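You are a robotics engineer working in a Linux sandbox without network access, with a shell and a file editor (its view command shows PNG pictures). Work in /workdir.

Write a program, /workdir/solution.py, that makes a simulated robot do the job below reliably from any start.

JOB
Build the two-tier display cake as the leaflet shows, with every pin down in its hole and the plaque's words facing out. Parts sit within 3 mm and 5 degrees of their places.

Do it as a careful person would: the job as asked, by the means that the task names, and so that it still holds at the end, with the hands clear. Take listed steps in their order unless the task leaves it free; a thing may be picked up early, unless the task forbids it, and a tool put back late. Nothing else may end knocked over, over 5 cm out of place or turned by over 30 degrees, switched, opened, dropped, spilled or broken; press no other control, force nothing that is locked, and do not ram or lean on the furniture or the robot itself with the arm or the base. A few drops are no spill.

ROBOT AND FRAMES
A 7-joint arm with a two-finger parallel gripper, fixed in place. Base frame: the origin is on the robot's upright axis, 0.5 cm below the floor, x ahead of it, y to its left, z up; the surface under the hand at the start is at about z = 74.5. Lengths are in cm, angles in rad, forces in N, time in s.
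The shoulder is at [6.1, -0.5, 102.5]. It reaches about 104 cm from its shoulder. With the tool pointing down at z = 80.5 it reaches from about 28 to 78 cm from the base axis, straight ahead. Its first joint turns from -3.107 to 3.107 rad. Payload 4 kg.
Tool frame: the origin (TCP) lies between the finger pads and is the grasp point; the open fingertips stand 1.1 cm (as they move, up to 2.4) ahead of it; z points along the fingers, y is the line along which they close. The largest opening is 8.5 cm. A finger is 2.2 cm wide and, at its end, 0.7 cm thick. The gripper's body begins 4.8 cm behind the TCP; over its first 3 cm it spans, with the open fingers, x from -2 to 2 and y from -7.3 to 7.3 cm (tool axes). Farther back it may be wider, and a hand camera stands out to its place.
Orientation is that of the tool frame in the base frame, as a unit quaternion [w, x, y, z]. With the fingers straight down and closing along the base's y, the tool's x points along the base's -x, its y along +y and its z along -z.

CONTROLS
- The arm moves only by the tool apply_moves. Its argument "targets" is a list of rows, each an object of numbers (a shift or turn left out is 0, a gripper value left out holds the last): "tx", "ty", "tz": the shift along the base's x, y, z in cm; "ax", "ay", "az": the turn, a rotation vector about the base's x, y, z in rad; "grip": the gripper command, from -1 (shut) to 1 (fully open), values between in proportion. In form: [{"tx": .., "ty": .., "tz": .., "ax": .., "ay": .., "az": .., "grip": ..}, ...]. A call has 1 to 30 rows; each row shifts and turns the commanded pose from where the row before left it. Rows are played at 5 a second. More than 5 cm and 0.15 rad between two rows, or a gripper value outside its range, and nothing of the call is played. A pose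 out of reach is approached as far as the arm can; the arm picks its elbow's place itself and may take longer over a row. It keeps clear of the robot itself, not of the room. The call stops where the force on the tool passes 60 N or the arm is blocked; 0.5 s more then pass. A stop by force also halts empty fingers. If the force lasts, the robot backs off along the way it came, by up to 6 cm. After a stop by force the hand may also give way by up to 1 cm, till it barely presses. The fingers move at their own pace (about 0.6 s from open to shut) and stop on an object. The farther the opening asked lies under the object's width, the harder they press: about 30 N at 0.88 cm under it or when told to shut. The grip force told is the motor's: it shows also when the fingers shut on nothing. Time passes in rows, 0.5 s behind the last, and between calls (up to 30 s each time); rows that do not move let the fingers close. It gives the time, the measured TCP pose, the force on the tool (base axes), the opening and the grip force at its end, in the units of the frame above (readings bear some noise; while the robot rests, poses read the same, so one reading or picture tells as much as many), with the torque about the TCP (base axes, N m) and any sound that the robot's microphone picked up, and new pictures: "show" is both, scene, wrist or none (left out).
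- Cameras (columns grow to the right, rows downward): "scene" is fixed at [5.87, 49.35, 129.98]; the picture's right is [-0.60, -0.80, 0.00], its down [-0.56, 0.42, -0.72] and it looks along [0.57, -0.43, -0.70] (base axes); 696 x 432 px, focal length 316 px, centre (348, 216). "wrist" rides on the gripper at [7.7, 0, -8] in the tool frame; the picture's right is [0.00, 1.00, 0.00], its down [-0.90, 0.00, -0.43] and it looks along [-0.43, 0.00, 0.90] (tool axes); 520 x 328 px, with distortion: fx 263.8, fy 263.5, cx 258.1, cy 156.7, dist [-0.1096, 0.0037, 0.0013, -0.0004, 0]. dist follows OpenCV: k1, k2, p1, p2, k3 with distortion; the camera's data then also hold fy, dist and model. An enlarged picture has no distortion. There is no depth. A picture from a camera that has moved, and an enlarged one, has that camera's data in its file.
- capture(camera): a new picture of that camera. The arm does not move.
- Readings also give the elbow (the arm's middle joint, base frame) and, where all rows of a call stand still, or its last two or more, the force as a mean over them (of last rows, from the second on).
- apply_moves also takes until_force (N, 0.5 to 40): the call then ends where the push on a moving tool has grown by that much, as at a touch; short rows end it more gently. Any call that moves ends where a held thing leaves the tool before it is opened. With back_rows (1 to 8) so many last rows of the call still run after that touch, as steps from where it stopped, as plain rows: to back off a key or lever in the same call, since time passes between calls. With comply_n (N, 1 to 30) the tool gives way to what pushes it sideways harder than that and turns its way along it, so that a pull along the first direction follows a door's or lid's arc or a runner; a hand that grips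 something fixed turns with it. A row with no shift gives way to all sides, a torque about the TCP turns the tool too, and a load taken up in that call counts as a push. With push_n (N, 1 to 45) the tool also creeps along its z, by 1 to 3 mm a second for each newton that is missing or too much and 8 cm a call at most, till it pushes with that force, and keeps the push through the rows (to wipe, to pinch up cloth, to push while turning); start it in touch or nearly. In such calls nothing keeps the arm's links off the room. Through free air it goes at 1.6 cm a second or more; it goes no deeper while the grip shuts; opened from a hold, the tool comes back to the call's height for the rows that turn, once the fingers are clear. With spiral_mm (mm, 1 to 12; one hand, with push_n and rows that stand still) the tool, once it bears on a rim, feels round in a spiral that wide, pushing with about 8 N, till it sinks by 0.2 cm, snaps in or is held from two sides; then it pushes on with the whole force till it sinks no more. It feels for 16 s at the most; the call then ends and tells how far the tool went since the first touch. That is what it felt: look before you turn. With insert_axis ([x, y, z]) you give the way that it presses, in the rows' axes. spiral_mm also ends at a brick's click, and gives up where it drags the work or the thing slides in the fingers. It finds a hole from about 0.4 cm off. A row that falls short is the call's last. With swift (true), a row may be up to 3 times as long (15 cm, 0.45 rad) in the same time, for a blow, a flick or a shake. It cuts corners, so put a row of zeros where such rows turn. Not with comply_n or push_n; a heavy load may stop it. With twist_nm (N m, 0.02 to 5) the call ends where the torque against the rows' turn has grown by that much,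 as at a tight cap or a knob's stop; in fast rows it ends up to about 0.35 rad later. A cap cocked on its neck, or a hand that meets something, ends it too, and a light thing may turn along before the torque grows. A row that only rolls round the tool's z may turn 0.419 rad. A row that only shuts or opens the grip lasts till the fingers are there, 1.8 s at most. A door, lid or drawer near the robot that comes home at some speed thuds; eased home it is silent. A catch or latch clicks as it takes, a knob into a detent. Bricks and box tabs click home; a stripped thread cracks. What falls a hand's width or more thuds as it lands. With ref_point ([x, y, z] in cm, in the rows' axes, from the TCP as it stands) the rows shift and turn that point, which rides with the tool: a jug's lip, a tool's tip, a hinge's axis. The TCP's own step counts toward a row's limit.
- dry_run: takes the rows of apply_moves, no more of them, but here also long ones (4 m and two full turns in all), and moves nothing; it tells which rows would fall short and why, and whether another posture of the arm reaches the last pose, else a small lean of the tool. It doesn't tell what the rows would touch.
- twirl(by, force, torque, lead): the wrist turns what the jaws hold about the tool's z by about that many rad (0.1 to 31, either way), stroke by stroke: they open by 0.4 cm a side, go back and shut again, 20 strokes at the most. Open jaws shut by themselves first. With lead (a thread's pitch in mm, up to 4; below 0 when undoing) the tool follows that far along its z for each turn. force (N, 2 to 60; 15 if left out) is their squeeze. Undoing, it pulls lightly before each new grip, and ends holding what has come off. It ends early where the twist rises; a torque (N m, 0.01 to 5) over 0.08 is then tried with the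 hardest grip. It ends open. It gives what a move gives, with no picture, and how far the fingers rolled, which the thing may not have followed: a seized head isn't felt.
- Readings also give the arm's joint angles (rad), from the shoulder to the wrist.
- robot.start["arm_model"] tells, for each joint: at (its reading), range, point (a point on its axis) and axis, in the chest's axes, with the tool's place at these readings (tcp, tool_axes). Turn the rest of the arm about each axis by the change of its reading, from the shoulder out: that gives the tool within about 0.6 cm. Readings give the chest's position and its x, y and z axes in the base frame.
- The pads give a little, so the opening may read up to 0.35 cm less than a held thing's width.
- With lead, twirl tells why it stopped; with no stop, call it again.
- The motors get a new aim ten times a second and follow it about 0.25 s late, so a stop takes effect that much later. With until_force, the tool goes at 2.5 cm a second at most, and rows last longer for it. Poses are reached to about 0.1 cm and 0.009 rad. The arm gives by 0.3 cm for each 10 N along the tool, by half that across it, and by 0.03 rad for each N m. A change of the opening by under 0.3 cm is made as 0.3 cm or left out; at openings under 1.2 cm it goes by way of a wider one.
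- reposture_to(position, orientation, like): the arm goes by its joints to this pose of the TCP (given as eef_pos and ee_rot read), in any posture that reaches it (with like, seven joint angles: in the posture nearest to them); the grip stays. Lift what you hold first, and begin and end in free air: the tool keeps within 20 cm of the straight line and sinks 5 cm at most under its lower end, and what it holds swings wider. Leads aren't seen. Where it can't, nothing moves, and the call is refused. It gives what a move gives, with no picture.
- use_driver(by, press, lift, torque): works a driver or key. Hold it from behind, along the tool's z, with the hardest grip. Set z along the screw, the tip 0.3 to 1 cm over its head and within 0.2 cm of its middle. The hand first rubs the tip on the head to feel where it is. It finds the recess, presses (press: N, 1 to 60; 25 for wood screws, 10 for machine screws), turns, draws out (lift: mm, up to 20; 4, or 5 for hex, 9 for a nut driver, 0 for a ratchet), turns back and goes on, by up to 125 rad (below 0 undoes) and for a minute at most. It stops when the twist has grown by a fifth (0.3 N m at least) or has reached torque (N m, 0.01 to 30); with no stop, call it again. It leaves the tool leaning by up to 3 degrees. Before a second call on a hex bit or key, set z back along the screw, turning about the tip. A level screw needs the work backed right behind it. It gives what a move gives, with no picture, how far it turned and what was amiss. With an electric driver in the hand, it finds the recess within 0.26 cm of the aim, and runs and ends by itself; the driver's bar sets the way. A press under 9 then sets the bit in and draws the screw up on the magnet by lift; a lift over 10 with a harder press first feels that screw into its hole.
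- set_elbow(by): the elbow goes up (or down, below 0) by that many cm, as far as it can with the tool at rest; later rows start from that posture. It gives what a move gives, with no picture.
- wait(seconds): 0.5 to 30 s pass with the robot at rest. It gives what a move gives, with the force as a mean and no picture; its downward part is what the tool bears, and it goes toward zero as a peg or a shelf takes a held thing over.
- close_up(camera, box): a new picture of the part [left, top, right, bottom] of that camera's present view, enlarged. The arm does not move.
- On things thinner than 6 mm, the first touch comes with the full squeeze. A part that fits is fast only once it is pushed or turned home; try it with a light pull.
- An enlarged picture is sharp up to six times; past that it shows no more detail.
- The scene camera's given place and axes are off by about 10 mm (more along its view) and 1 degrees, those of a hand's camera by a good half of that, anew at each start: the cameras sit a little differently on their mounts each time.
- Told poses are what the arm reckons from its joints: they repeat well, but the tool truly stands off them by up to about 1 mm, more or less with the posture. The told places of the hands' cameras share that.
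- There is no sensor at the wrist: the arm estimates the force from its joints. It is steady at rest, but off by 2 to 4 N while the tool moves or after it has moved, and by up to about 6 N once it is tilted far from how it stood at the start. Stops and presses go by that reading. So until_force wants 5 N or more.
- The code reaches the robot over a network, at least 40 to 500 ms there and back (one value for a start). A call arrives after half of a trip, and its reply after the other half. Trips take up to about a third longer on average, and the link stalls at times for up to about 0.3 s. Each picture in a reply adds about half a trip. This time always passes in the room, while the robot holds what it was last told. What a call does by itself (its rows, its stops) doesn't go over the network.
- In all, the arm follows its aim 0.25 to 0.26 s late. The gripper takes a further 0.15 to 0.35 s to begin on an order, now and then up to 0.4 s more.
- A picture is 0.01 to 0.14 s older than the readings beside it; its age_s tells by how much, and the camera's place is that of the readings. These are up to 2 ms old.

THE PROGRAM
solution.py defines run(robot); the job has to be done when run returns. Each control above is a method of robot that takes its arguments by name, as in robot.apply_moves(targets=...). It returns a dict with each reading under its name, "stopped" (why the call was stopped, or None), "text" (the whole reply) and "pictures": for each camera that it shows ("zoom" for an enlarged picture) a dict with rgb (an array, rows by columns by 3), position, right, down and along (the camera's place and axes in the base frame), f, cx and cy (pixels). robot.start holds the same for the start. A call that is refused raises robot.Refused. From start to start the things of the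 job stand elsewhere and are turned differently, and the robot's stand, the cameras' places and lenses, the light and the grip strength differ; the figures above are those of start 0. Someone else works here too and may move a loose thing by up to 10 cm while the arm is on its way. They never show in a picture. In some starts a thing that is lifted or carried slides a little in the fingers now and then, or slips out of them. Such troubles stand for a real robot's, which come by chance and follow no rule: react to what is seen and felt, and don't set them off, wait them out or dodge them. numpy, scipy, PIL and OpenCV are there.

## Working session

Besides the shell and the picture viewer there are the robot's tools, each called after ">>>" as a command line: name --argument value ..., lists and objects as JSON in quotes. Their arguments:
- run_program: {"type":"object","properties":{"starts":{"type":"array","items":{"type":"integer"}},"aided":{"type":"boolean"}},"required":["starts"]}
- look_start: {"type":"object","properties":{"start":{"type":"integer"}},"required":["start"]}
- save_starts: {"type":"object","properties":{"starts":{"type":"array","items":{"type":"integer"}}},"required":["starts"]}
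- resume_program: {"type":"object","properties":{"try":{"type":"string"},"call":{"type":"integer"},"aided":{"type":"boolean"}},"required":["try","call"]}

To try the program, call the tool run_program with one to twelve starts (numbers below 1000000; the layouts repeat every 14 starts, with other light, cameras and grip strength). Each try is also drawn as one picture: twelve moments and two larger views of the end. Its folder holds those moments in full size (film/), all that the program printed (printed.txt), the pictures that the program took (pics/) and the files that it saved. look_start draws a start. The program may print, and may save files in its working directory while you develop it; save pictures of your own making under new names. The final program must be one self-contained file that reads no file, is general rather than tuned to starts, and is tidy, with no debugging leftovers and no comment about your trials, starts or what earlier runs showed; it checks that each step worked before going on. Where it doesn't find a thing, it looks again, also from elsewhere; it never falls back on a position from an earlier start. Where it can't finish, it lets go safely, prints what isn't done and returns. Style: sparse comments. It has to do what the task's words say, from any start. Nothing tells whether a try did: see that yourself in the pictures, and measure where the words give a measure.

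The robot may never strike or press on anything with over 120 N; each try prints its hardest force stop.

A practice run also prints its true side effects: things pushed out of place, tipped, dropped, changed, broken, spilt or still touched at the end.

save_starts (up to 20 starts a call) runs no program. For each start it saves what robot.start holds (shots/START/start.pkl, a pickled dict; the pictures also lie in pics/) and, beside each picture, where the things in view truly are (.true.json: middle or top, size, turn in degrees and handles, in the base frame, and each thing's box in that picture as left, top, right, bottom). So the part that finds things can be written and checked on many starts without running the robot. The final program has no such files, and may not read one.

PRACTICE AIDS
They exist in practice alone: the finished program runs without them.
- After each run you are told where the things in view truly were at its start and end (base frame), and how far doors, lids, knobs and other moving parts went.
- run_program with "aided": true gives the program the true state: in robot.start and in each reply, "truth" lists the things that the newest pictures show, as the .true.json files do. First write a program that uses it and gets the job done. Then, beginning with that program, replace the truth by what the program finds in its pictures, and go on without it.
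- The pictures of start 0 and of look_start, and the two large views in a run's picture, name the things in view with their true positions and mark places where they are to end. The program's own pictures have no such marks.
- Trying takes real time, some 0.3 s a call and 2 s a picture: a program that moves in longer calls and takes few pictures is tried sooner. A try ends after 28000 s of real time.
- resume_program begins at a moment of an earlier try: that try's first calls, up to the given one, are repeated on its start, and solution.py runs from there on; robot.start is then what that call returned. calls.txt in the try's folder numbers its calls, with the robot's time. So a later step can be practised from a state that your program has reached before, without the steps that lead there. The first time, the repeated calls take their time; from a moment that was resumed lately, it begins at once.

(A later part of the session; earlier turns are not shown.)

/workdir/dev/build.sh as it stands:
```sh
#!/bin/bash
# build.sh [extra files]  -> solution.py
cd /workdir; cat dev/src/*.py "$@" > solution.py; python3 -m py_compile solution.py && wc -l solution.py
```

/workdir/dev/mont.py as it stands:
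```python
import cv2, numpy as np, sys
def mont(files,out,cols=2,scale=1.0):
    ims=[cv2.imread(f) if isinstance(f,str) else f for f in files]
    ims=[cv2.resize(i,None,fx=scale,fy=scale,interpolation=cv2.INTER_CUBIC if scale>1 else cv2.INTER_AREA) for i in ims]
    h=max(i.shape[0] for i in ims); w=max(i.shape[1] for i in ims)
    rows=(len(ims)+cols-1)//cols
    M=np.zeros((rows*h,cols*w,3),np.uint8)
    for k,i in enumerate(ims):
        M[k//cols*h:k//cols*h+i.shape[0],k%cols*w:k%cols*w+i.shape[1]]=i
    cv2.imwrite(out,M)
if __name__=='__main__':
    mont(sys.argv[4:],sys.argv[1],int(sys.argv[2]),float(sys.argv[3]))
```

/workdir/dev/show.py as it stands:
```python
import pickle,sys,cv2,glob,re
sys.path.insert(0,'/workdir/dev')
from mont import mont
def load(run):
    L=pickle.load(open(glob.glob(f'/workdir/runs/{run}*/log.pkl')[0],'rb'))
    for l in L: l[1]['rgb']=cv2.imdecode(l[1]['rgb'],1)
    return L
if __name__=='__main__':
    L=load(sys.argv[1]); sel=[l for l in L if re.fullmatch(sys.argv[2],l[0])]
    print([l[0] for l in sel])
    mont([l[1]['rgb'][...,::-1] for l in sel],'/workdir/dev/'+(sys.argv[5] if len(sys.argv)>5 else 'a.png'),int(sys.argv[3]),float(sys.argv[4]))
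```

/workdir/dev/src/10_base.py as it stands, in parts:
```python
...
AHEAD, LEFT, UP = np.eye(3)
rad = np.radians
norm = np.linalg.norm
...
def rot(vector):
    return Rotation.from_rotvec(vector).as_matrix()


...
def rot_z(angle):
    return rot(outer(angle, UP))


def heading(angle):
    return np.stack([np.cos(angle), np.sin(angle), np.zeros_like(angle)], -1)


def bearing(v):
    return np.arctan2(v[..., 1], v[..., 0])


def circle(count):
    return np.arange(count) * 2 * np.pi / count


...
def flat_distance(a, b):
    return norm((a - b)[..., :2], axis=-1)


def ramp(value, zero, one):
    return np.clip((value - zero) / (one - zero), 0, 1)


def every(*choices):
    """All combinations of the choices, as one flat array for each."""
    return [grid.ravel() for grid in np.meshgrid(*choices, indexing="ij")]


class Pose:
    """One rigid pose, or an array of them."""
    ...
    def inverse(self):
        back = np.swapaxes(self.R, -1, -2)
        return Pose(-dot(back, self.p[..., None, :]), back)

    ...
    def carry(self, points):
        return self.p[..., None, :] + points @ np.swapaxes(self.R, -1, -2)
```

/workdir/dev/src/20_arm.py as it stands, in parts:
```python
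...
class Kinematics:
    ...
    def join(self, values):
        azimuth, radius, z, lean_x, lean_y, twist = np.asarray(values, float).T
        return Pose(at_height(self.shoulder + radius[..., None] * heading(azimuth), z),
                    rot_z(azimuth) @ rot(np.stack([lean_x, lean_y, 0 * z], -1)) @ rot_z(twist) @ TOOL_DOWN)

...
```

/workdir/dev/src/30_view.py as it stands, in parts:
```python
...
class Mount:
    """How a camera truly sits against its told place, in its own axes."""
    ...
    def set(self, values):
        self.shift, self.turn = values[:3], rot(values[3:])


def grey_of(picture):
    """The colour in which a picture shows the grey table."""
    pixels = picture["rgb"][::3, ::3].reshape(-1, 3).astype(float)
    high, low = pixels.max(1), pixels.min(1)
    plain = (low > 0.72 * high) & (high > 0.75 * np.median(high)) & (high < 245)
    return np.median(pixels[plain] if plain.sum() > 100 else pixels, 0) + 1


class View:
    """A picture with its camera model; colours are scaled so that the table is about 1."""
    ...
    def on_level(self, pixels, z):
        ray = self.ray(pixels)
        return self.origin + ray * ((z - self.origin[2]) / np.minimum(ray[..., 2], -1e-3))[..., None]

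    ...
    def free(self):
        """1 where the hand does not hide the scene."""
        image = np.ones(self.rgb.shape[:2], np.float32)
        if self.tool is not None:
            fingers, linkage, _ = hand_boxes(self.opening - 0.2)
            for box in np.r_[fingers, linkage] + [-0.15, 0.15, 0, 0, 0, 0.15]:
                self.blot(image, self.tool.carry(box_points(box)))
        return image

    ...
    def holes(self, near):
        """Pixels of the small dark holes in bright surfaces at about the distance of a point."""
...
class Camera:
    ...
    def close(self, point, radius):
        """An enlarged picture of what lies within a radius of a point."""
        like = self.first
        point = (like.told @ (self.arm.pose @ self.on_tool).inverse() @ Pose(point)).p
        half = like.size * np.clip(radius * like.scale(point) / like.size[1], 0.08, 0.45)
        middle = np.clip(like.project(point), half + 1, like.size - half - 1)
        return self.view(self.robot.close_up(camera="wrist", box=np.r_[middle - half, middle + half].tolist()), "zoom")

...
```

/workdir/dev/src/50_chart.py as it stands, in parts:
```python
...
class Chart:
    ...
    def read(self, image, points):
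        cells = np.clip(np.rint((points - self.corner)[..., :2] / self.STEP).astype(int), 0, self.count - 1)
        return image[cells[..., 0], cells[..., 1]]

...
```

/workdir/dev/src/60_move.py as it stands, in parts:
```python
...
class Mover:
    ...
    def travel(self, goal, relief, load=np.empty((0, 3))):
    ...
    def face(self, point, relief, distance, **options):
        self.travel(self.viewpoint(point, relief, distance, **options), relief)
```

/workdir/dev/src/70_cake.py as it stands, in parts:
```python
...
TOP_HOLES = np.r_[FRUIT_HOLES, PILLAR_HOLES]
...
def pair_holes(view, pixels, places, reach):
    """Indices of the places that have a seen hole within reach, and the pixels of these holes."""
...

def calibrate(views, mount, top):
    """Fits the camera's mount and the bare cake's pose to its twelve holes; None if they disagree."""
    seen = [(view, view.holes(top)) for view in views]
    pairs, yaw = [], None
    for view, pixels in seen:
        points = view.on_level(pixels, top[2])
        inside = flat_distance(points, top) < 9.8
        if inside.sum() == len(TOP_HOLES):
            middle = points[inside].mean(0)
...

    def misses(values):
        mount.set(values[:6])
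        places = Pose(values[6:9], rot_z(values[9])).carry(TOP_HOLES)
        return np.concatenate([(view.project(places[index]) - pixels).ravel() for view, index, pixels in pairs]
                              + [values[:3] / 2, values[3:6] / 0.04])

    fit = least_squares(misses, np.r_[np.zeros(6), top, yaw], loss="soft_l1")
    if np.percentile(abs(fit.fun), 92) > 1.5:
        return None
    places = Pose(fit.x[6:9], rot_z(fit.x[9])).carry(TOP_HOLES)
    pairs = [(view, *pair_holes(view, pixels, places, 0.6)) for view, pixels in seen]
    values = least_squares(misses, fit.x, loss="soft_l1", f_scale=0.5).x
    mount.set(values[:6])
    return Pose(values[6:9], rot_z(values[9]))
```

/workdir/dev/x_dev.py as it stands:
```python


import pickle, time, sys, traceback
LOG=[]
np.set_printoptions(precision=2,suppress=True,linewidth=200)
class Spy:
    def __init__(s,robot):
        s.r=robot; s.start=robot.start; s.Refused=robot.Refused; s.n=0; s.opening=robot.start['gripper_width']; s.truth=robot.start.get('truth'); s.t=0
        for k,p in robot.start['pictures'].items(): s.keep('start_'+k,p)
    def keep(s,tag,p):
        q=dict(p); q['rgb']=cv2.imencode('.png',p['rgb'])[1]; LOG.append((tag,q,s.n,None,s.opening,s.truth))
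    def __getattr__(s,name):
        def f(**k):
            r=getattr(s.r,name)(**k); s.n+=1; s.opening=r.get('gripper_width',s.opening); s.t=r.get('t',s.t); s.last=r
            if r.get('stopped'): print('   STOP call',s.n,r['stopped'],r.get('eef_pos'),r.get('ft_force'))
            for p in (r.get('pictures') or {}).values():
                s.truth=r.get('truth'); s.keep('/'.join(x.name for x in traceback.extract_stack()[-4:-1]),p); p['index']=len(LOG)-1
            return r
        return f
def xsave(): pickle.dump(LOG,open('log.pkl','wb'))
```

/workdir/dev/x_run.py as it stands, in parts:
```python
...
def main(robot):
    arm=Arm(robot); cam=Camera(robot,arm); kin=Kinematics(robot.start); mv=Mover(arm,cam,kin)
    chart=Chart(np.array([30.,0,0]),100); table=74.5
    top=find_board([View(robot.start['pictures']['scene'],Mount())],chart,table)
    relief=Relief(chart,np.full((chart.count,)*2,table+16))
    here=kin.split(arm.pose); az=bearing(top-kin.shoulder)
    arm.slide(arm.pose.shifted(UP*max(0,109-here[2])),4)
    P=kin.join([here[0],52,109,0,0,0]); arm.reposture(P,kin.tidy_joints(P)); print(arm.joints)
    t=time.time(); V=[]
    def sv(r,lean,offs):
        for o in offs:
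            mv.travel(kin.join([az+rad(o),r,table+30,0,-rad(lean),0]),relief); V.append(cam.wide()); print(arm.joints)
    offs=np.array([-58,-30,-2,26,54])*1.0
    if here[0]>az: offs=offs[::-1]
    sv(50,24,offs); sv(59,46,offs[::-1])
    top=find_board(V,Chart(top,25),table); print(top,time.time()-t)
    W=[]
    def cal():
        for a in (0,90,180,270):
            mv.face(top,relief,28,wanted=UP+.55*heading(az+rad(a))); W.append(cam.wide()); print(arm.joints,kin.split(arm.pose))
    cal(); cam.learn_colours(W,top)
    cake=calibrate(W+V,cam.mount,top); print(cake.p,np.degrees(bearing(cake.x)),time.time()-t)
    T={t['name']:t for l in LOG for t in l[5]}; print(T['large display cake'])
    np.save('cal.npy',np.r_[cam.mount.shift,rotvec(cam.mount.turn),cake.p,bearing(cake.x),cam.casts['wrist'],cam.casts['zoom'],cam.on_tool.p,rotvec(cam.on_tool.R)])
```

```bash
cd /workdir; cat > dev/lib.py <<'E'
import sys,glob,time,os; sys.path.insert(0,'/workdir/dev')
from show import load
from mont import mont
exec(compile(''.join(open(f).read() for f in sorted(glob.glob('/workdir/dev/src/*.py'))),'/workdir/dev/all.py','exec'))
open('/workdir/dev/all.py','w').write(''.join(open(f).read() for f in sorted(glob.glob('/workdir/dev/src/*.py'))))
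np.set_printoptions(precision=2,suppress=True,linewidth=200)
class Run:
    def __init__(s,name):
        s.dir=glob.glob(f'/workdir/runs/{name}')[0]; s.L=load(os.path.basename(s.dir)+'/'); s.M=Mount(); s.casts={}
        s.on_tool=Pose(np.array([7.75,0,-8.12]),rot([-.348,-.349,1.542]))
        if os.path.exists(s.dir+'/cal.npy'):
            x=np.load(s.dir+'/cal.npy'); s.M.set(x[:6]); s.cake=Pose(x[6:9],rot_z(x[9])); s.table=x[8]-7.8; s.casts={'wrist':x[10:13],'zoom':x[13:16]}; s.on_tool=Pose(x[16:19],rot(x[19:22]))
    def view(s,i):
        l=s.L[i]; v=View(l[1],s.M,s.casts.get('wrist' if 'dist' in l[1] else 'zoom'),opening=l[4]); v.tool=v.told@s.on_tool.inverse(); v.truth=l[5]; v.tag=l[0]; return v
def bgr(v): return np.ascontiguousarray(v.picture['rgb'][...,::-1])
def mark(im,px,c=(255,0,255),r=2):
    for p in np.reshape(px,(-1,2)): cv2.circle(im,(int(p[0]*16),int(p[1]*16)),int(r*16),c,-1 if r<3 else 1,cv2.LINE_AA,4)
    return im
def out(ims,cols,scale=1,name='a'): mont(ims,f'/workdir/dev/{name}.png',cols,scale)
if os.path.exists('/workdir/dev/a.png'): os.remove('/workdir/dev/a.png')
E
sed -i "s#glob.glob(f'/workdir/runs/{run}\*/log.pkl')#glob.glob(f'/workdir/runs/{run}'+('log.pkl' if run[-1]=='/' else '*/log.pkl'))#" dev/show.py
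cat > dev/t1.py <<'E'
from lib import *
r=Run('012*'); top=np.array([51.75,22.25,82.3]); ims=[]
for i in (4,9,12,13,14,15):
    v=r.view(i); h=v.holes(top); print(i,len(h),(flat_distance(v.on_level(h,top[2]),top)<9.8).sum(),grey_of(v.picture)); im=mark(bgr(v),h,r=5); im[...,0][v.free==0]=150; ims.append(im)
out(ims,3,.9)
E
python3 dev/t1.py
```

```text
4 21 12 [161. 151. 145.]
9 15 4 [157. 147. 140.]
12 19 12 [169.  158.  151.5]
13 16 12 [168. 157. 152.]
14 12 11 [174. 163. 159.]
15 17 13 [165. 155. 150.]
```

View /workdir/dev/a.png

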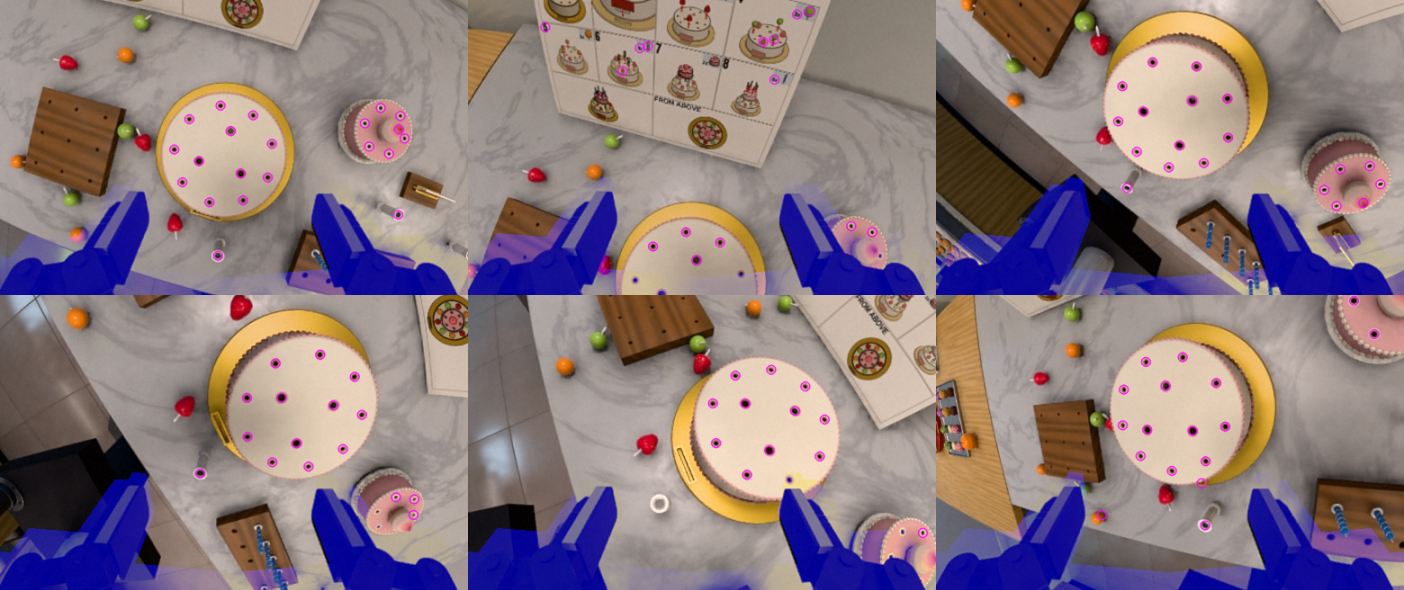

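```bash
cd /workdir; python3 - <<'E'
import re
p='dev/src/70_cake.py'; s=open(p).read()
a=s.index('def calibrate'); b=s.index('    def misses')
s=s[:a]+'''def match_holes(view, near, pattern, stretch):
    """The pose in which a flat pattern of holes is seen about a point, or None."""
    points = view.on_level(view.holes(near), near[2])
    seen = points[flat_distance(points, near) < norm(pattern[0]) + 4] @ [1, 1j, 0]
    model = pattern @ [1, 1j, 0]
    i, j, k = every(range(len(seen)), range(len(seen)), range(3))
    if len(seen) < 0.66 * len(model):
        return None
    turn = (seen[j] - seen[i]) / (model[k + 3] - model[k])
    middle = seen[i] - turn * model[k]
    off = abs((middle[:, None] + turn[:, None] * model)[..., None] - seen).min(-1)
    score = ramp(off, 0.8, 0.1).mean(1) * (abs(abs(turn) - 1) < stretch)
    best = score.argmax()
    if score[best] < 0.6:
        return None
    return Pose(np.array([middle[best].real, middle[best].imag, near[2]]), rot_z(np.angle(turn[best])))


def calibrate(views, mount, top):
    """Fits the camera's mount and the bare cake's pose to its twelve holes; None if they disagree."""
    found = [(view, pose) for view in views if (pose := match_holes(view, top, TOP_HOLES, 0.15))]
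    if len(found) < 4:
        return None
    yaw = np.angle(sum(np.exp(3j * bearing(pose.x)) for _, pose in found)) / 3
    pairs = [(view, *pair_holes(view, view.holes(top), Pose(pose.p, rot_z(yaw)).carry(TOP_HOLES), 1.3))
             for view, pose in found]

'''+s[b:]
s=s.replace("pairs = [(view, *pair_holes(view, pixels, places, 0.6)) for view, pixels in seen]","pairs = [(view, *pair_holes(view, view.holes(top), places, 0.6)) for view in views]")
open(p,'w').write(s)
p='dev/src/30_view.py'; s=open(p).read()
s=s.replace("np.r_[fingers, linkage] + [","np.r_[fingers, linkage[::2]] + [")
open(p,'w').write(s)
p='dev/x_run.py'; s=open(p).read()
s=s.replace("sv(59,46,","sv(60,42,")
s+='''    small=np.array(T['small display cake']['centre']) if 'small display cake' in T else None
    # leaflet
    mv.travel(kin.join([az,60,table+30,0,-rad(42),0]),relief); cam.close(top+heading(az)*22+UP*2,25)
    if small is not None:
        table=cake.p[2]-7.8
        mv.face(small+UP,relief,24,wanted=UP); cam.close(small,7)
'''
open(p,'w').write(s)
E
cat > dev/t1.py <<'E'
from lib import *
r=Run('012*'); top=np.array([51.75,22.25,82.3]); t=time.time()
c=calibrate([r.view(i) for i in range(2,16)],r.M,top); print(c.p,r.M.shift,time.time()-t,r.L[0][5][0])
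E
python3 dev/t1.py; dev/build.sh dev/x_dev.py dev/x_run.py
```

```text
[52.26 22.52 81.53] [ 0.12 -0.29 -0.26] 0.3591585159301758 {'name': 'large display cake', 'centre': [52.3, 22.5, 77.6], 'size': [24.0, 24.0, 7.8], 'yaw': -81.0, 'tilt': 0, 'foot_top_z': [73.7, 81.5]}
746 solution.py
```

>>> run_program --starts '[28,29,30,31,32,33,34,35,36,37,38,39]' --aided true

```text
start 28: the program ran to its end; ended at 65 s after 35 calls; force stops 0; side effects: none; picture: runs/013_start28/film.png
truly, at the start (base frame, cm): large display cake middle [52.3, 22.5, 77.6], turned -81.0 degrees; wax strawberry middle [48.2, 36.3, 75.0], turned 117.0 degrees; green melon ball middle [33.0, 44.6, 75.3], turned -68.0 degrees; orange melon ball middle [33.9, 56.9, 74.9], turned -174.0 degrees; wax strawberry middle [54.6, 56.0, 75.0], turned 171.0 degrees; green melon ball middle [67.1, 45.4, 75.3], turned -117.0 degrees; orange melon ball middle [60.1, 46.1, 74.7], turned 134.0 degrees; wax strawberry middle [36.9, 24.9, 75.1], turned 91.0 degrees; green melon ball middle [48.4, 39.4, 75.5], turned -111.0 degrees; orange melon ball middle [26.6, 41.1, 74.7], turned 93.0 degrees; cake pillar middle [54.4, -26.7, 76.8], turned -32.0 degrees; cake pillar middle [55.3, -7.2, 76.8], turned -52.0 degrees; cake pillar middle [37.6, 16.7, 76.8], turned -59.0 degrees; small display cake middle [66.4, 1.1, 78.6], turned -143.0 degrees; birthday candle middle [41.1, -17.7, 78.2], turned 98.0 degrees; birthday candle middle [43.2, 1.2, 78.2], turned 98.0 degrees
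truly, at the end (base frame, cm): large display cake middle [52.3, 22.5, 77.6], turned -81.0 degrees; wax strawberry middle [48.2, 36.3, 75.0], turned 117.0 degrees; green melon ball middle [33.0, 44.6, 75.3], turned -68.0 degrees; orange melon ball middle [33.9, 56.9, 74.9], turned -174.0 degrees; wax strawberry middle [54.6, 56.0, 75.0], turned 171.0 degrees; green melon ball middle [67.1, 45.4, 75.3], turned -117.0 degrees; orange melon ball middle [60.1, 46.1, 74.7], turned 134.0 degrees; wax strawberry middle [36.9, 24.9, 75.1], turned 91.0 degrees; green melon ball middle [48.4, 39.4, 75.5], turned -111.0 degrees; orange melon ball middle [26.6, 41.1, 74.7], turned 93.0 degrees; cake pillar middle [54.4, -26.7, 76.8], turned -32.0 degrees; cake pillar middle [55.3, -7.2, 76.8], turned -52.0 degrees; cake pillar middle [37.6, 16.7, 76.8], turned -59.0 degrees; small display cake middle [66.4, 1.1, 78.6], turned -143.0 degrees; birthday candle middle [41.1, -17.7, 78.2], turned 98.0 degrees; birthday candle middle [43.2, 1.2, 78.2], turned 98.0 degrees

start 29: the program ran to its end; ended at 54 s after 35 calls; force stops 0; side effects: none; picture: runs/013_start29/film.png
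truly, at the start (base frame, cm): large display cake middle [45.1, -36.4, 77.8], turned -126.0 degrees; wax strawberry middle [49.8, 5.4, 75.2], turned -42.0 degrees; green melon ball middle [70.4, 0.2, 75.4], turned -31.0 degrees; orange melon ball middle [59.0, -32.4, 74.9], turned 113.0 degrees; wax strawberry middle [81.8, -12.3, 75.2], turned -89.0 degrees; green melon ball middle [48.1, -6.4, 74.9], turned 58.0 degrees; orange melon ball middle [20.5, -33.1, 74.9], turned 179.0 degrees; wax strawberry middle [49.7, -21.1, 75.2], turned 17.0 degrees; green melon ball middle [41.8, 0.7, 75.7], turned 49.0 degrees; orange melon ball middle [69.5, -6.9, 75.7], turned -173.0 degrees; cake pillar middle [7.9, -63.8, 74.9], turned 122.0 degrees; cake pillar middle [15.2, -73.9, 77.0], turned 106.0 degrees; cake pillar middle [8.5, -67.3, 77.0], turned 60.0 degrees; small display cake middle [47.1, -65.8, 78.8], turned -98.0 degrees; birthday candle middle [26.1, -46.8, 78.4], turned 50.0 degrees; birthday plaque middle [25.7, -67.5, 77.2], turned -151.0 degrees
truly, at the end (base frame, cm): large display cake middle [45.1, -36.4, 77.8], turned -126.0 degrees; wax strawberry middle [49.8, 5.4, 75.2], turned -42.0 degrees; green melon ball middle [70.4, 0.2, 75.4], turned -31.0 degrees; orange melon ball middle [59.0, -32.4, 74.9], turned 113.0 degrees; wax strawberry middle [81.8, -12.3, 75.2], turned -89.0 degrees; green melon ball middle [48.1, -6.4, 74.9], turned 58.0 degrees; orange melon ball middle [20.5, -33.1, 74.9], turned 179.0 degrees; wax strawberry middle [49.7, -21.1, 75.2], turned 17.0 degrees; green melon ball middle [41.8, 0.7, 75.7], turned 49.0 degrees; orange melon ball middle [69.5, -6.9, 75.7], turned -173.0 degrees; cake pillar middle [7.9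, -63.8, 74.9], turned 122.0 degrees; cake pillar middle [15.2, -73.9, 77.0], turned 106.0 degrees; cake pillar middle [8.5, -67.3, 77.0], turned 60.0 degrees; small display cake middle [47.1, -65.8, 78.8], turned -98.0 degrees; birthday candle middle [26.1, -46.8, 78.4], turned 50.0 degrees; birthday candle middle [23.1, -50.3, 78.4], turned 50.0 degrees

start 30: the program ran to its end; ended at 2 s after 2 calls; force stops 0; side effects: none; picture: runs/013_start30/film.png
truly, at the start (base frame, cm): large display cake middle [42.7, 46.9, 77.6], turned -71.0 degrees; wax strawberry middle [14.2, 47.8, 75.0], turned 175.0 degrees; green melon ball middle [21.1, 54.6, 76.5], turned -10.0 degrees; orange melon ball middle [10.2, 68.4, 74.8], turned 8.0 degrees; wax strawberry middle [7.2, 72.0, 75.0], turned 126.0 degrees; green melon ball middle [32.1, 75.4, 74.8], turned -124.0 degrees; orange melon ball middle [18.1, 75.9, 75.5], turned 123.0 degrees; wax strawberry middle [19.7, 73.3, 75.0], turned -132.0 degrees; green melon ball middle [26.9, 50.2, 74.8], turned 10.0 degrees; orange melon ball middle [37.1, 28.1, 74.8], turned -139.0 degrees; cake pillar middle [39.1, 7.4, 76.9], turned 86.0 degrees; cake pillar middle [72.6, 17.0, 76.9], turned 50.0 degrees; cake pillar middle [33.2, 17.6, 76.9], turned 24.0 degrees; small display cake middle [59.0, 28.1, 78.7], turned -71.0 degrees; birthday candle middle [48.7, 4.7, 78.2], turned 111.0 degrees; birthday candle middle [46.4, 23.5, 78.2], turned 111.0 degrees
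truly, at the end (base frame, cm): large display cake middle [42.7, 46.9, 77.6], turned -71.0 degrees; wax strawberry middle [14.2, 47.8, 75.0], turned 175.0 degrees; green melon ball middle [21.1, 54.6, 76.5], turned -10.0 degrees; orange melon ball middle [10.2, 68.4, 74.8], turned 8.0 degrees; wax strawberry middle [7.2, 72.0, 75.0], turned 126.0 degrees; green melon ball middle [32.1, 75.4, 74.8], turned -124.0 degrees; orange melon ball middle [18.1, 75.9, 75.5], turned 123.0 degrees; wax strawberry middle [19.7, 73.3, 75.0], turned -132.0 degrees; green melon ball middle [26.9, 50.2, 74.8], turned 10.0 degrees; orange melon ball middle [37.1, 28.1, 74.8], turned -139.0 degrees; cake pillar middle [39.1, 7.4, 76.9], turned 86.0 degrees; cake pillar middle [72.6, 17.0, 76.9], turned 50.0 degrees; cake pillar middle [33.2, 17.6, 76.9], turned 24.0 degrees; small display cake middle [59.0, 28.1, 78.7], turned -71.0 degrees; birthday candle middle [48.7, 4.7, 78.2], turned 111.0 degrees; birthday candle middle [46.4, 23.5, 78.2], turned 111.0 degrees

start 31: the program ran to its end; ended at 50 s after 36 calls; force stops 0; side effects: none; picture: runs/013_start31/film.png
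truly, at the start (base frame, cm): large display cake middle [63.3, 17.7, 78.9], turned -87.0 degrees; wax strawberry middle [69.6, 56.8, 76.3], turned -2.0 degrees; green melon ball middle [64.4, 36.3, 76.8], turned 151.0 degrees; orange melon ball middle [65.5, 41.3, 76.0], turned -64.0 degrees; wax strawberry middle [40.2, 26.3, 76.3], turned 78.0 degrees; green melon ball middle [32.1, 49.3, 76.0], turned 152.0 degrees; orange melon ball middle [50.7, 22.5, 76.0], turned 119.0 degrees; wax strawberry middle [40.0, 4.4, 76.3], turned 54.0 degrees; green melon ball middle [28.7, 51.4, 76.2], turned -99.0 degrees; orange melon ball middle [66.9, 30.2, 76.5], turned -127.0 degrees; cake pillar middle [47.9, -0.9, 78.1], turned 17.0 degrees; cake pillar middle [45.3, -11.7, 78.1], turned 15.0 degrees; cake pillar middle [73.7, 0.8, 78.1], turned -157.0 degrees; small display cake middle [84.5, -0.2, 79.9], turned -87.0 degrees; birthday candle middle [59.9, -24.6, 79.5], turned 112.0 degrees; birthday candle middle [57.4, -5.8, 79.5], turned 112.0 degrees
truly, at the end (base frame, cm): large display cake middle [63.3, 17.7, 78.9], turned -87.0 degrees; wax strawberry middle [69.6, 56.8, 76.3], turned -2.0 degrees; green melon ball middle [64.4, 36.3, 76.8], turned 151.0 degrees; orange melon ball middle [65.5, 41.3, 76.0], turned -64.0 degrees; wax strawberry middle [40.2, 26.3, 76.3], turned 78.0 degrees; green melon ball middle [32.1, 49.3, 76.0], turned 152.0 degrees; orange melon ball middle [50.7, 22.5, 76.0], turned 119.0 degrees; wax strawberry middle [40.0, 4.4, 76.3], turned 54.0 degrees; green melon ball middle [28.7, 51.4, 76.2], turned -99.0 degrees; orange melon ball middle [66.9, 30.2, 76.5], turned -127.0 degrees; cake pillar middle [47.9, -0.9, 78.1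], turned 17.0 degrees; cake pillar middle [45.3, -11.7, 78.1], turned 15.0 degrees; cake pillar middle [73.7, 0.8, 78.1], turned -157.0 degrees; small display cake middle [84.5, -0.2, 79.9], turned -87.0 degrees; birthday candle middle [57.4, -5.8, 79.5], turned 112.0 degrees; birthday candle middle [59.1, -10.1, 79.5], turned 112.0 degrees

start 32: the program ran to its end; ended at 67 s after 36 calls; force stops 0; side effects: none; picture: runs/013_start32/film.png
truly, at the start (base frame, cm): large display cake middle [45.5, 45.9, 77.1], turned -57.0 degrees; wax strawberry middle [13.0, 73.5, 74.5], turned 128.0 degrees; green melon ball middle [35.1, 33.1, 75.0], turned -150.0 degrees; orange melon ball middle [6.1, 59.6, 74.5], turned 158.0 degrees; wax strawberry middle [20.1, 34.9, 74.6], turned 46.0 degrees; green melon ball middle [12.2, 50.4, 75.0], turned 168.0 degrees; orange melon ball middle [29.4, 87.7, 75.0], turned 82.0 degrees; wax strawberry middle [23.0, 85.6, 74.6], turned 32.0 degrees; green melon ball middle [44.7, 61.8, 74.2], turned -20.0 degrees; orange melon ball middle [39.0, 57.1, 75.0], turned 127.0 degrees; cake pillar middle [37.9, 10.1, 76.4], turned 46.0 degrees; cake pillar middle [36.2, 17.7, 76.4], turned -83.0 degrees; cake pillar middle [61.1, 1.8, 76.4], turned -175.0 degrees; small display cake middle [68.8, 27.6, 78.2], turned -34.0 degrees; birthday candle middle [50.5, 6.8, 77.7], turned 122.0 degrees; birthday candle middle [44.7, 24.9, 77.7], turned 122.0 degrees
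truly, at the end (base frame, cm): large display cake middle [45.5, 45.9, 77.1], turned -57.0 degrees; wax strawberry middle [13.0, 73.5, 74.5], turned 128.0 degrees; green melon ball middle [35.1, 33.1, 75.0], turned -150.0 degrees; orange melon ball middle [6.1, 59.6, 74.5], turned 158.0 degrees; wax strawberry middle [20.1, 34.9, 74.6], turned 46.0 degrees; green melon ball middle [12.2, 50.4, 75.0], turned 168.0 degrees; orange melon ball middle [29.4, 87.7, 75.0], turned 82.0 degrees; wax strawberry middle [23.0, 85.6, 74.6], turned 32.0 degrees; green melon ball middle [44.7, 61.8, 74.2], turned -20.0 degrees; orange melon ball middle [39.0, 57.1, 75.0], turned 127.0 degrees; cake pillar middle [37.9, 10.1, 76.4], turned 46.0 degrees; cake pillar middle [36.2, 17.7, 76.4], turned -83.0 degrees; cake pillar middle [61.1, 1.8, 76.4], turned -175.0 degrees; small display cake middle [68.8, 27.6, 78.2], turned -34.0 degrees; birthday candle middle [50.5, 6.8, 77.7], turned 122.0 degrees; birthday candle middle [44.7, 24.9, 77.7], turned 122.0 degrees

start 33: the program ran to its end; ended at 68 s after 36 calls; force stops 0; side effects: none; picture: runs/013_start33/film.png
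truly, at the start (base frame, cm): large display cake middle [40.8, 43.6, 77.0], turned -55.0 degrees; wax strawberry middle [34.7, 60.7, 74.5], turned -145.0 degrees; green melon ball middle [12.6, 50.8, 74.9], turned -95.0 degrees; orange melon ball middle [4.5, 54.9, 74.9], turned -138.0 degrees; wax strawberry middle [27.6, 73.4, 74.4], turned -150.0 degrees; green melon ball middle [-4.5, 70.1, 74.2], turned 142.0 degrees; orange melon ball middle [10.4, 78.3, 74.2], turned 66.0 degrees; wax strawberry middle [41.2, 63.9, 74.5], turned -176.0 degrees; green melon ball middle [28.6, 38.1, 74.9], turned -10.0 degrees; orange melon ball middle [16.3, 35.4, 74.2], turned 158.0 degrees; cake pillar middle [37.9, 11.2, 76.3], turned 27.0 degrees; cake pillar middle [64.4, -1.3, 76.3], turned -16.0 degrees; cake pillar middle [30.4, 24.2, 76.3], turned -16.0 degrees; small display cake middle [65.1, 34.1, 78.1], turned 49.0 degrees; birthday candle middle [51.5, 4.5, 77.6], turned 125.0 degrees; birthday candle middle [44.7, 22.2, 77.6], turned 125.0 degrees
truly, at the end (base frame, cm): large display cake middle [40.8, 43.6, 77.0], turned -55.0 degrees; wax strawberry middle [34.7, 60.7, 74.5], turned -145.0 degrees; green melon ball middle [12.6, 50.8, 74.9], turned -95.0 degrees; orange melon ball middle [4.5, 54.9, 74.9], turned -138.0 degrees; wax strawberry middle [27.6, 73.4, 74.4], turned -150.0 degrees; green melon ball middle [-4.5, 70.1, 74.2], turned 142.0 degrees; orange melon ball middle [10.4, 78.3, 74.2], turned 66.0 degrees; wax strawberry middle [41.2, 63.9, 74.5], turned -176.0 degrees; green melon ball middle [28.6, 38.1, 74.9], turned -10.0 degrees; orange melon ball middle [16.3, 35.4, 74.2], turned 158.0 degrees; cake pillar middle [37.9, 11.2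, 76.3], turned 27.0 degrees; cake pillar middle [64.4, -1.3, 76.3], turned -16.0 degrees; cake pillar middle [30.4, 24.2, 76.3], turned -16.0 degrees; small display cake middle [65.1, 34.1, 78.1], turned 49.0 degrees; birthday candle middle [51.5, 4.5, 77.6], turned 125.0 degrees; birthday candle middle [44.7, 22.2, 77.6], turned 125.0 degrees

start 34: the program ran to its end; ended at 64 s after 36 calls; force stops 0; side effects: none; picture: runs/013_start34/film.png
truly, at the start (base frame, cm): large display cake middle [45.7, 52.4, 78.8], turned 125.0 degrees; wax strawberry middle [41.8, 71.2, 76.2], turned -77.0 degrees; green melon ball middle [25.6, 48.5, 75.9], turned -36.0 degrees; orange melon ball middle [14.5, 55.7, 76.6], turned -108.0 degrees; wax strawberry middle [19.7, 83.4, 76.2], turned -168.0 degrees; green melon ball middle [11.9, 55.4, 76.6], turned -179.0 degrees; orange melon ball middle [12.1, 52.9, 76.1], turned 122.0 degrees; wax strawberry middle [27.5, 84.5, 76.2], turned 5.0 degrees; green melon ball middle [5.9, 73.5, 76.6], turned 30.0 degrees; orange melon ball middle [32.2, 49.4, 76.6], turned -24.0 degrees; cake pillar middle [31.5, 28.4, 78.0], turned 171.0 degrees; cake pillar middle [28.8, 33.1, 78.0], turned 72.0 degrees; cake pillar middle [63.8, 14.8, 78.0], turned 126.0 degrees; small display cake middle [58.7, 35.2, 79.8], turned -125.0 degrees; birthday candle middle [48.9, 11.0, 79.4], turned 128.0 degrees; birthday candle middle [41.3, 28.3, 79.4], turned 128.0 degrees
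truly, at the end (base frame, cm): large display cake middle [45.7, 52.4, 78.8], turned 125.0 degrees; wax strawberry middle [41.8, 71.2, 76.2], turned -77.0 degrees; green melon ball middle [25.6, 48.5, 75.9], turned -36.0 degrees; orange melon ball middle [14.5, 55.7, 76.6], turned -108.0 degrees; wax strawberry middle [19.7, 83.4, 76.2], turned -168.0 degrees; green melon ball middle [11.9, 55.4, 76.6], turned -179.0 degrees; orange melon ball middle [12.1, 52.9, 76.1], turned 122.0 degrees; wax strawberry middle [27.5, 84.5, 76.2], turned 5.0 degrees; green melon ball middle [5.9, 73.5, 76.6], turned 30.0 degrees; orange melon ball middle [32.2, 49.4, 76.6], turned -24.0 degrees; cake pillar middle [31.5, 28.4, 78.0], turned 171.0 degrees; cake pillar middle [28.8, 33.1, 78.0], turned 72.0 degrees; cake pillar middle [63.8, 14.8, 78.0], turned 126.0 degrees; small display cake middle [58.7, 35.2, 79.8], turned -125.0 degrees; birthday candle middle [48.9, 11.0, 79.4], turned 128.0 degrees; birthday candle middle [41.3, 28.3, 79.4], turned 128.0 degrees

start 35: the program ran to its end; ended at 55 s after 35 calls; force stops 0; side effects: none; picture: runs/013_start35/film.png
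truly, at the start (base frame, cm): large display cake middle [47.2, 55.4, 77.7], turned -131.0 degrees; wax strawberry middle [22.4, 52.9, 75.2], turned -141.0 degrees; green melon ball middle [9.0, 58.4, 75.8], turned 17.0 degrees; orange melon ball middle [36.3, 45.3, 74.9], turned -35.0 degrees; wax strawberry middle [40.8, 39.5, 75.1], turned -139.0 degrees; green melon ball middle [24.5, 81.6, 75.6], turned -130.0 degrees; orange melon ball middle [19.6, 49.6, 74.9], turned -126.0 degrees; wax strawberry middle [13.4, 83.0, 75.1], turned -98.0 degrees; green melon ball middle [13.4, 72.7, 74.8], turned 105.0 degrees; orange melon ball middle [30.9, 78.9, 74.8], turned 167.0 degrees; cake pillar middle [64.4, 9.8, 77.0], turned -94.0 degrees; cake pillar middle [38.8, 29.0, 77.0], turned -80.0 degrees; cake pillar middle [71.9, 16.9, 77.0], turned 120.0 degrees; small display cake middle [67.5, 41.2, 78.8], turned -9.0 degrees; birthday candle middle [61.1, 18.6, 78.3], turned 140.0 degrees; birthday candle middle [49.9, 34.0, 78.3], turned 140.0 degrees
truly, at the end (base frame, cm): large display cake middle [47.2, 55.4, 77.7], turned -131.0 degrees; wax strawberry middle [22.4, 52.9, 75.2], turned -141.0 degrees; green melon ball middle [9.0, 58.4, 75.8], turned 17.0 degrees; orange melon ball middle [36.3, 45.3, 74.9], turned -35.0 degrees; wax strawberry middle [40.8, 39.5, 75.1], turned -139.0 degrees; green melon ball middle [24.5, 81.6, 75.6], turned -130.0 degrees; orange melon ball middle [19.6, 49.6, 74.9], turned -126.0 degrees; wax strawberry middle [13.4, 83.0, 75.1], turned -98.0 degrees; green melon ball middle [13.4, 72.7, 74.8], turned 105.0 degrees; orange melon ball middle [30.9, 78.9, 74.8], turned 167.0 degrees; cake pillar middle [64.4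, 9.8, 77.0], turned -94.0 degrees; cake pillar middle [38.8, 29.0, 77.0], turned -80.0 degrees; cake pillar middle [71.9, 16.9, 77.0], turned 120.0 degrees; small display cake middle [67.5, 41.2, 78.8], turned -9.0 degrees; birthday candle middle [61.1, 18.6, 78.3], turned 140.0 degrees; birthday candle middle [49.9, 34.0, 78.3], turned 140.0 degrees

start 36: the program ran to its end; ended at 70 s after 35 calls; force stops 0; side effects: none; picture: runs/013_start36/film.png
truly, at the start (base frame, cm): large display cake middle [47.6, 39.8, 77.0], turned -38.0 degrees; wax strawberry middle [11.4, 64.6, 74.4], turned 74.0 degrees; green melon ball middle [39.7, 67.8, 74.1], turned -25.0 degrees; orange melon ball middle [21.8, 39.6, 74.1], turned -140.0 degrees; wax strawberry middle [29.1, 68.6, 74.4], turned 80.0 degrees; green melon ball middle [22.8, 75.4, 74.1], turned 114.0 degrees; orange melon ball middle [9.3, 62.0, 74.9], turned -75.0 degrees; wax strawberry middle [25.4, 28.6, 74.4], turned -121.0 degrees; green melon ball middle [43.3, 25.4, 74.9], turned -65.0 degrees; orange melon ball middle [7.4, 48.7, 74.1], turned -78.0 degrees; cake pillar middle [58.9, 20.3, 76.2], turned -143.0 degrees; cake pillar middle [41.2, 15.0, 76.2], turned -94.0 degrees; cake pillar middle [54.3, 23.8, 76.2], turned 179.0 degrees; small display cake middle [71.5, 30.6, 78.0], turned -28.0 degrees; birthday candle middle [64.3, 0.0, 77.6], turned 138.0 degrees; birthday candle middle [53.8, 15.8, 77.6], turned 138.0 degrees
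truly, at the end (base frame, cm): large display cake middle [47.6, 39.8, 77.0], turned -38.0 degrees; wax strawberry middle [11.4, 64.6, 74.4], turned 74.0 degrees; green melon ball middle [39.7, 67.8, 74.1], turned -25.0 degrees; orange melon ball middle [21.8, 39.6, 74.1], turned -140.0 degrees; wax strawberry middle [29.1, 68.6, 74.4], turned 80.0 degrees; green melon ball middle [22.8, 75.4, 74.1], turned 114.0 degrees; orange melon ball middle [9.3, 62.0, 74.9], turned -75.0 degrees; wax strawberry middle [25.4, 28.6, 74.4], turned -121.0 degrees; green melon ball middle [43.3, 25.4, 74.9], turned -65.0 degrees; orange melon ball middle [7.4, 48.7, 74.1], turned -78.0 degrees; cake pillar middle [58.9, 20.3, 76.2], turned -143.0 degrees; cake pillar middle [41.2, 15.0, 76.2], turned -94.0 degrees; cake pillar middle [54.3, 23.8, 76.2], turned 179.0 degrees; small display cake middle [71.5, 30.6, 78.0], turned -28.0 degrees; birthday candle middle [64.3, 0.0, 77.6], turned 138.0 degrees; birthday candle middle [53.8, 15.8, 77.6], turned 138.0 degrees

start 37: the program ran to its end; ended at 55 s after 36 calls; force stops 0; side effects: none; picture: runs/013_start37/film.png
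truly, at the start (base frame, cm): large display cake middle [53.2, 15.9, 78.6], turned -87.0 degrees; wax strawberry middle [68.6, 41.5, 76.1], turned -160.0 degrees; green melon ball middle [43.1, 54.7, 76.2], turned 80.0 degrees; orange melon ball middle [40.5, 33.0, 75.7], turned 106.0 degrees; wax strawberry middle [28.6, 36.9, 76.0], turned 102.0 degrees; green melon ball middle [42.1, 51.9, 76.5], turned -168.0 degrees; orange melon ball middle [35.6, 27.7, 75.7], turned 61.0 degrees; wax strawberry middle [35.1, 47.2, 76.1], turned -171.0 degrees; green melon ball middle [34.5, 33.0, 75.8], turned -122.0 degrees; orange melon ball middle [65.6, 36.5, 76.0], turned -84.0 degrees; cake pillar middle [32.3, -6.3, 77.8], turned 76.0 degrees; cake pillar middle [38.0, 5.9, 77.8], turned 128.0 degrees; cake pillar middle [31.8, 14.0, 77.8], turned -164.0 degrees; small display cake middle [64.3, -7.2, 79.6], turned 34.0 degrees; birthday candle middle [39.6, -23.6, 79.2], turned 91.0 degrees; birthday candle middle [44.1, -5.1, 79.2], turned 91.0 degrees
truly, at the end (base frame, cm): large display cake middle [53.2, 15.9, 78.6], turned -87.0 degrees; wax strawberry middle [68.6, 41.5, 76.1], turned -160.0 degrees; green melon ball middle [43.1, 54.7, 76.2], turned 80.0 degrees; orange melon ball middle [40.5, 33.0, 75.7], turned 106.0 degrees; wax strawberry middle [28.6, 36.9, 76.0], turned 102.0 degrees; green melon ball middle [42.1, 51.9, 76.5], turned -168.0 degrees; orange melon ball middle [35.6, 27.7, 75.7], turned 61.0 degrees; wax strawberry middle [35.1, 47.2, 76.1], turned -171.0 degrees; green melon ball middle [34.5, 33.0, 75.8], turned -122.0 degrees; orange melon ball middle [65.6, 36.5, 76.0], turned -84.0 degrees; cake pillar middle [32.3, -6.3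, 77.8], turned 76.0 degrees; cake pillar middle [38.0, 5.9, 77.8], turned 128.0 degrees; cake pillar middle [31.8, 14.0, 77.8], turned -164.0 degrees; small display cake middle [64.3, -7.2, 79.6], turned 34.0 degrees; birthday candle middle [39.6, -23.6, 79.2], turned 91.0 degrees; birthday candle middle [44.1, -5.1, 79.2], turned 91.0 degrees

start 38: the program ran to its end; ended at 52 s after 35 calls; force stops 0; side effects: none; picture: runs/013_start38/film.png
truly, at the start (base frame, cm): large display cake middle [64.1, 20.8, 78.5], turned -98.0 degrees; wax strawberry middle [38.4, 22.9, 75.9], turned 169.0 degrees; green melon ball middle [55.0, 36.2, 75.6], turned -15.0 degrees; orange melon ball middle [69.9, 41.8, 76.3], turned -5.0 degrees; wax strawberry middle [43.0, 44.5, 75.9], turned -180.0 degrees; green melon ball middle [52.2, 64.4, 76.3], turned 45.0 degrees; orange melon ball middle [44.9, 33.5, 75.6], turned -64.0 degrees; wax strawberry middle [46.7, 21.0, 75.9], turned 163.0 degrees; green melon ball middle [77.5, 52.0, 75.8], turned -84.0 degrees; orange melon ball middle [57.1, 34.9, 76.3], turned -13.0 degrees; cake pillar middle [42.8, 18.5, 77.7], turned -113.0 degrees; cake pillar middle [51.4, -28.9, 77.7], turned 35.0 degrees; cake pillar middle [47.4, 7.4, 77.7], turned -44.0 degrees; small display cake middle [68.0, -3.2, 79.5], turned 114.0 degrees; birthday candle middle [44.1, -16.4, 79.1], turned 86.0 degrees; birthday candle middle [49.9, 1.7, 79.1], turned 86.0 degrees
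truly, at the end (base frame, cm): large display cake middle [64.1, 20.8, 78.5], turned -98.0 degrees; wax strawberry middle [38.4, 22.9, 75.9], turned 169.0 degrees; green melon ball middle [55.0, 36.2, 75.6], turned -15.0 degrees; orange melon ball middle [69.9, 41.8, 76.3], turned -5.0 degrees; wax strawberry middle [43.0, 44.5, 75.9], turned -180.0 degrees; green melon ball middle [52.2, 64.4, 76.3], turned 45.0 degrees; orange melon ball middle [44.9, 33.5, 75.6], turned -64.0 degrees; wax strawberry middle [46.7, 21.0, 75.9], turned 163.0 degrees; green melon ball middle [77.5, 52.0, 75.8], turned -84.0 degrees; orange melon ball middle [57.1, 34.9, 76.3], turned -13.0 degrees; cake pillar middle [42.8, 18.5, 77.7], turned -113.0 degrees; cake pillar middle [51.4, -28.9, 77.7], turned 35.0 degrees; cake pillar middle [47.4, 7.4, 77.7], turned -44.0 degrees; small display cake middle [68.0, -3.2, 79.5], turned 114.0 degrees; birthday candle middle [44.1, -16.4, 79.1], turned 86.0 degrees; birthday candle middle [49.9, 1.7, 79.1], turned 86.0 degrees

start 39: the program ran to its end; ended at 65 s after 35 calls; force stops 0; side effects: none; picture: runs/013_start39/film.png
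truly, at the start (base frame, cm): large display cake middle [48.8, 34.9, 77.7], turned 14.0 degrees; wax strawberry middle [37.5, 70.3, 75.1], turned 179.0 degrees; green melon ball middle [64.2, 52.2, 74.9], turned -126.0 degrees; orange melon ball middle [51.0, 65.2, 74.9], turned 44.0 degrees; wax strawberry middle [34.0, 44.7, 75.2], turned 152.0 degrees; green melon ball middle [62.0, 65.1, 75.6], turned -143.0 degrees; orange melon ball middle [46.2, 48.4, 75.3], turned 38.0 degrees; wax strawberry middle [29.8, 59.7, 75.1], turned -78.0 degrees; green melon ball middle [32.8, 34.9, 74.9], turned 148.0 degrees; orange melon ball middle [27.9, 57.4, 75.4], turned -46.0 degrees; cake pillar middle [56.5, -7.8, 76.9], turned 111.0 degrees; cake pillar middle [63.7, -9.0, 76.9], turned 125.0 degrees; cake pillar middle [34.3, 19.6, 76.9], turned -154.0 degrees; small display cake middle [61.6, 14.5, 78.7], turned -24.0 degrees; birthday candle middle [43.2, -5.7, 78.3], turned 103.0 degrees; birthday candle middle [43.5, 13.3, 78.3], turned 103.0 degrees
truly, at the end (base frame, cm): large display cake middle [48.8, 34.9, 77.7], turned 14.0 degrees; wax strawberry middle [37.5, 70.3, 75.1], turned 179.0 degrees; green melon ball middle [64.2, 52.2, 74.9], turned -126.0 degrees; orange melon ball middle [51.0, 65.2, 74.9], turned 44.0 degrees; wax strawberry middle [34.0, 44.7, 75.2], turned 152.0 degrees; green melon ball middle [62.0, 65.1, 75.6], turned -143.0 degrees; orange melon ball middle [46.2, 48.4, 75.3], turned 38.0 degrees; wax strawberry middle [29.8, 59.7, 75.1], turned -78.0 degrees; green melon ball middle [32.8, 34.9, 74.9], turned 148.0 degrees; orange melon ball middle [27.9, 57.4, 75.4], turned -46.0 degrees; cake pillar middle [56.5, -7.8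, 76.9], turned 111.0 degrees; cake pillar middle [63.7, -9.0, 76.9], turned 125.0 degrees; cake pillar middle [34.3, 19.6, 76.9], turned -154.0 degrees; small display cake middle [61.6, 14.5, 78.7], turned -24.0 degrees; birthday candle middle [43.2, -5.7, 78.3], turned 103.0 degrees; birthday candle middle [43.5, 13.3, 78.3], turned 103.0 degrees
```

>>> run_program --starts '[40,41]' --aided true

```text
start 40: the program ran to its end; ended at 61 s after 36 calls; force stops 0; side effects: none; picture: runs/014_start40/film.png
truly, at the start (base frame, cm): large display cake middle [42.6, 42.2, 77.9], turned -53.0 degrees; wax strawberry middle [19.9, 77.2, 75.3], turned -79.0 degrees; green melon ball middle [38.1, 75.1, 75.0], turned -43.0 degrees; orange melon ball middle [36.8, 55.4, 75.0], turned -164.0 degrees; wax strawberry middle [20.4, 45.5, 75.3], turned 97.0 degrees; green melon ball middle [16.4, 46.3, 75.5], turned 28.0 degrees; orange melon ball middle [0.6, 58.9, 75.0], turned -160.0 degrees; wax strawberry middle [43.6, 72.0, 75.3], turned -34.0 degrees; green melon ball middle [28.4, 41.3, 75.8], turned -61.0 degrees; orange melon ball middle [31.4, 71.2, 75.0], turned 154.0 degrees; cake pillar middle [16.5, 44.3, 77.1], turned -21.0 degrees; cake pillar middle [54.5, 24.7, 77.1], turned -60.0 degrees; cake pillar middle [42.3, 23.2, 77.1], turned -100.0 degrees; small display cake middle [67.1, 45.4, 78.9], turned -123.0 degrees; birthday candle middle [51.0, -2.0, 78.5], turned 124.0 degrees; birthday candle middle [44.7, 15.8, 78.5], turned 124.0 degrees
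truly, at the end (base frame, cm): large display cake middle [42.6, 42.2, 77.9], turned -53.0 degrees; wax strawberry middle [19.9, 77.2, 75.3], turned -79.0 degrees; green melon ball middle [38.1, 75.1, 75.0], turned -43.0 degrees; orange melon ball middle [36.8, 55.4, 75.0], turned -164.0 degrees; wax strawberry middle [20.4, 45.5, 75.3], turned 97.0 degrees; green melon ball middle [16.4, 46.3, 75.5], turned 28.0 degrees; orange melon ball middle [0.6, 58.9, 75.0], turned -160.0 degrees; wax strawberry middle [43.6, 72.0, 75.3], turned -34.0 degrees; green melon ball middle [28.4, 41.3, 75.8], turned -61.0 degrees; orange melon ball middle [31.4, 71.2, 75.0], turned 154.0 degrees; cake pillar middle [16.5, 44.3, 77.1], turned -21.0 degrees; cake pillar middle [54.5, 24.7, 77.1], turned -60.0 degrees; cake pillar middle [42.3, 23.2, 77.1], turned -100.0 degrees; small display cake middle [67.1, 45.4, 78.9], turned -123.0 degrees; birthday candle middle [51.0, -2.0, 78.5], turned 124.0 degrees; birthday candle middle [44.7, 15.8, 78.5], turned 124.0 degrees

start 41: the program ran to its end; ended at 59 s after 35 calls; force stops 0; side effects: none; picture: runs/014_start41/film.png
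truly, at the start (base frame, cm): large display cake middle [52.9, 21.7, 77.6], turned -78.0 degrees; wax strawberry middle [32.9, 56.6, 75.0], turned -107.0 degrees; green melon ball middle [30.8, 59.6, 75.2], turned 10.0 degrees; orange melon ball middle [60.1, 38.8, 75.5], turned 73.0 degrees; wax strawberry middle [35.5, 43.1, 75.0], turned 89.0 degrees; green melon ball middle [34.7, 66.0, 74.7], turned 156.0 degrees; orange melon ball middle [49.4, 35.1, 75.2], turned -177.0 degrees; wax strawberry middle [30.8, 24.4, 75.0], turned 21.0 degrees; green melon ball middle [69.8, 43.3, 74.7], turned -174.0 degrees; orange melon ball middle [28.9, 44.9, 74.7], turned 57.0 degrees; cake pillar middle [37.5, 9.2, 76.8], turned -93.0 degrees; cake pillar middle [42.2, -30.5, 76.8], turned 9.0 degrees; cake pillar middle [36.4, -1.5, 76.8], turned 61.0 degrees; small display cake middle [64.3, -1.2, 78.6], turned -163.0 degrees; birthday candle middle [49.4, -16.7, 78.2], turned 112.0 degrees; birthday candle middle [46.7, 2.1, 78.2], turned 112.0 degrees
truly, at the end (base frame, cm): large display cake middle [52.9, 21.7, 77.6], turned -78.0 degrees; wax strawberry middle [32.9, 56.6, 75.0], turned -107.0 degrees; green melon ball middle [30.8, 59.6, 75.2], turned 10.0 degrees; orange melon ball middle [60.1, 38.8, 75.5], turned 73.0 degrees; wax strawberry middle [35.5, 43.1, 75.0], turned 89.0 degrees; green melon ball middle [34.7, 66.0, 74.7], turned 156.0 degrees; orange melon ball middle [49.4, 35.1, 75.2], turned -177.0 degrees; wax strawberry middle [30.8, 24.4, 75.0], turned 21.0 degrees; green melon ball middle [69.8, 43.3, 74.7], turned -174.0 degrees; orange melon ball middle [28.9, 44.9, 74.7], turned 57.0 degrees; cake pillar middle [37.5, 9.2, 76.8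], turned -93.0 degrees; cake pillar middle [42.2, -30.5, 76.8], turned 9.0 degrees; cake pillar middle [36.4, -1.5, 76.8], turned 61.0 degrees; small display cake middle [64.3, -1.2, 78.6], turned -163.0 degrees; birthday candle middle [49.4, -16.7, 78.2], turned 112.0 degrees; birthday candle middle [46.7, 2.1, 78.2], turned 112.0 degrees
```

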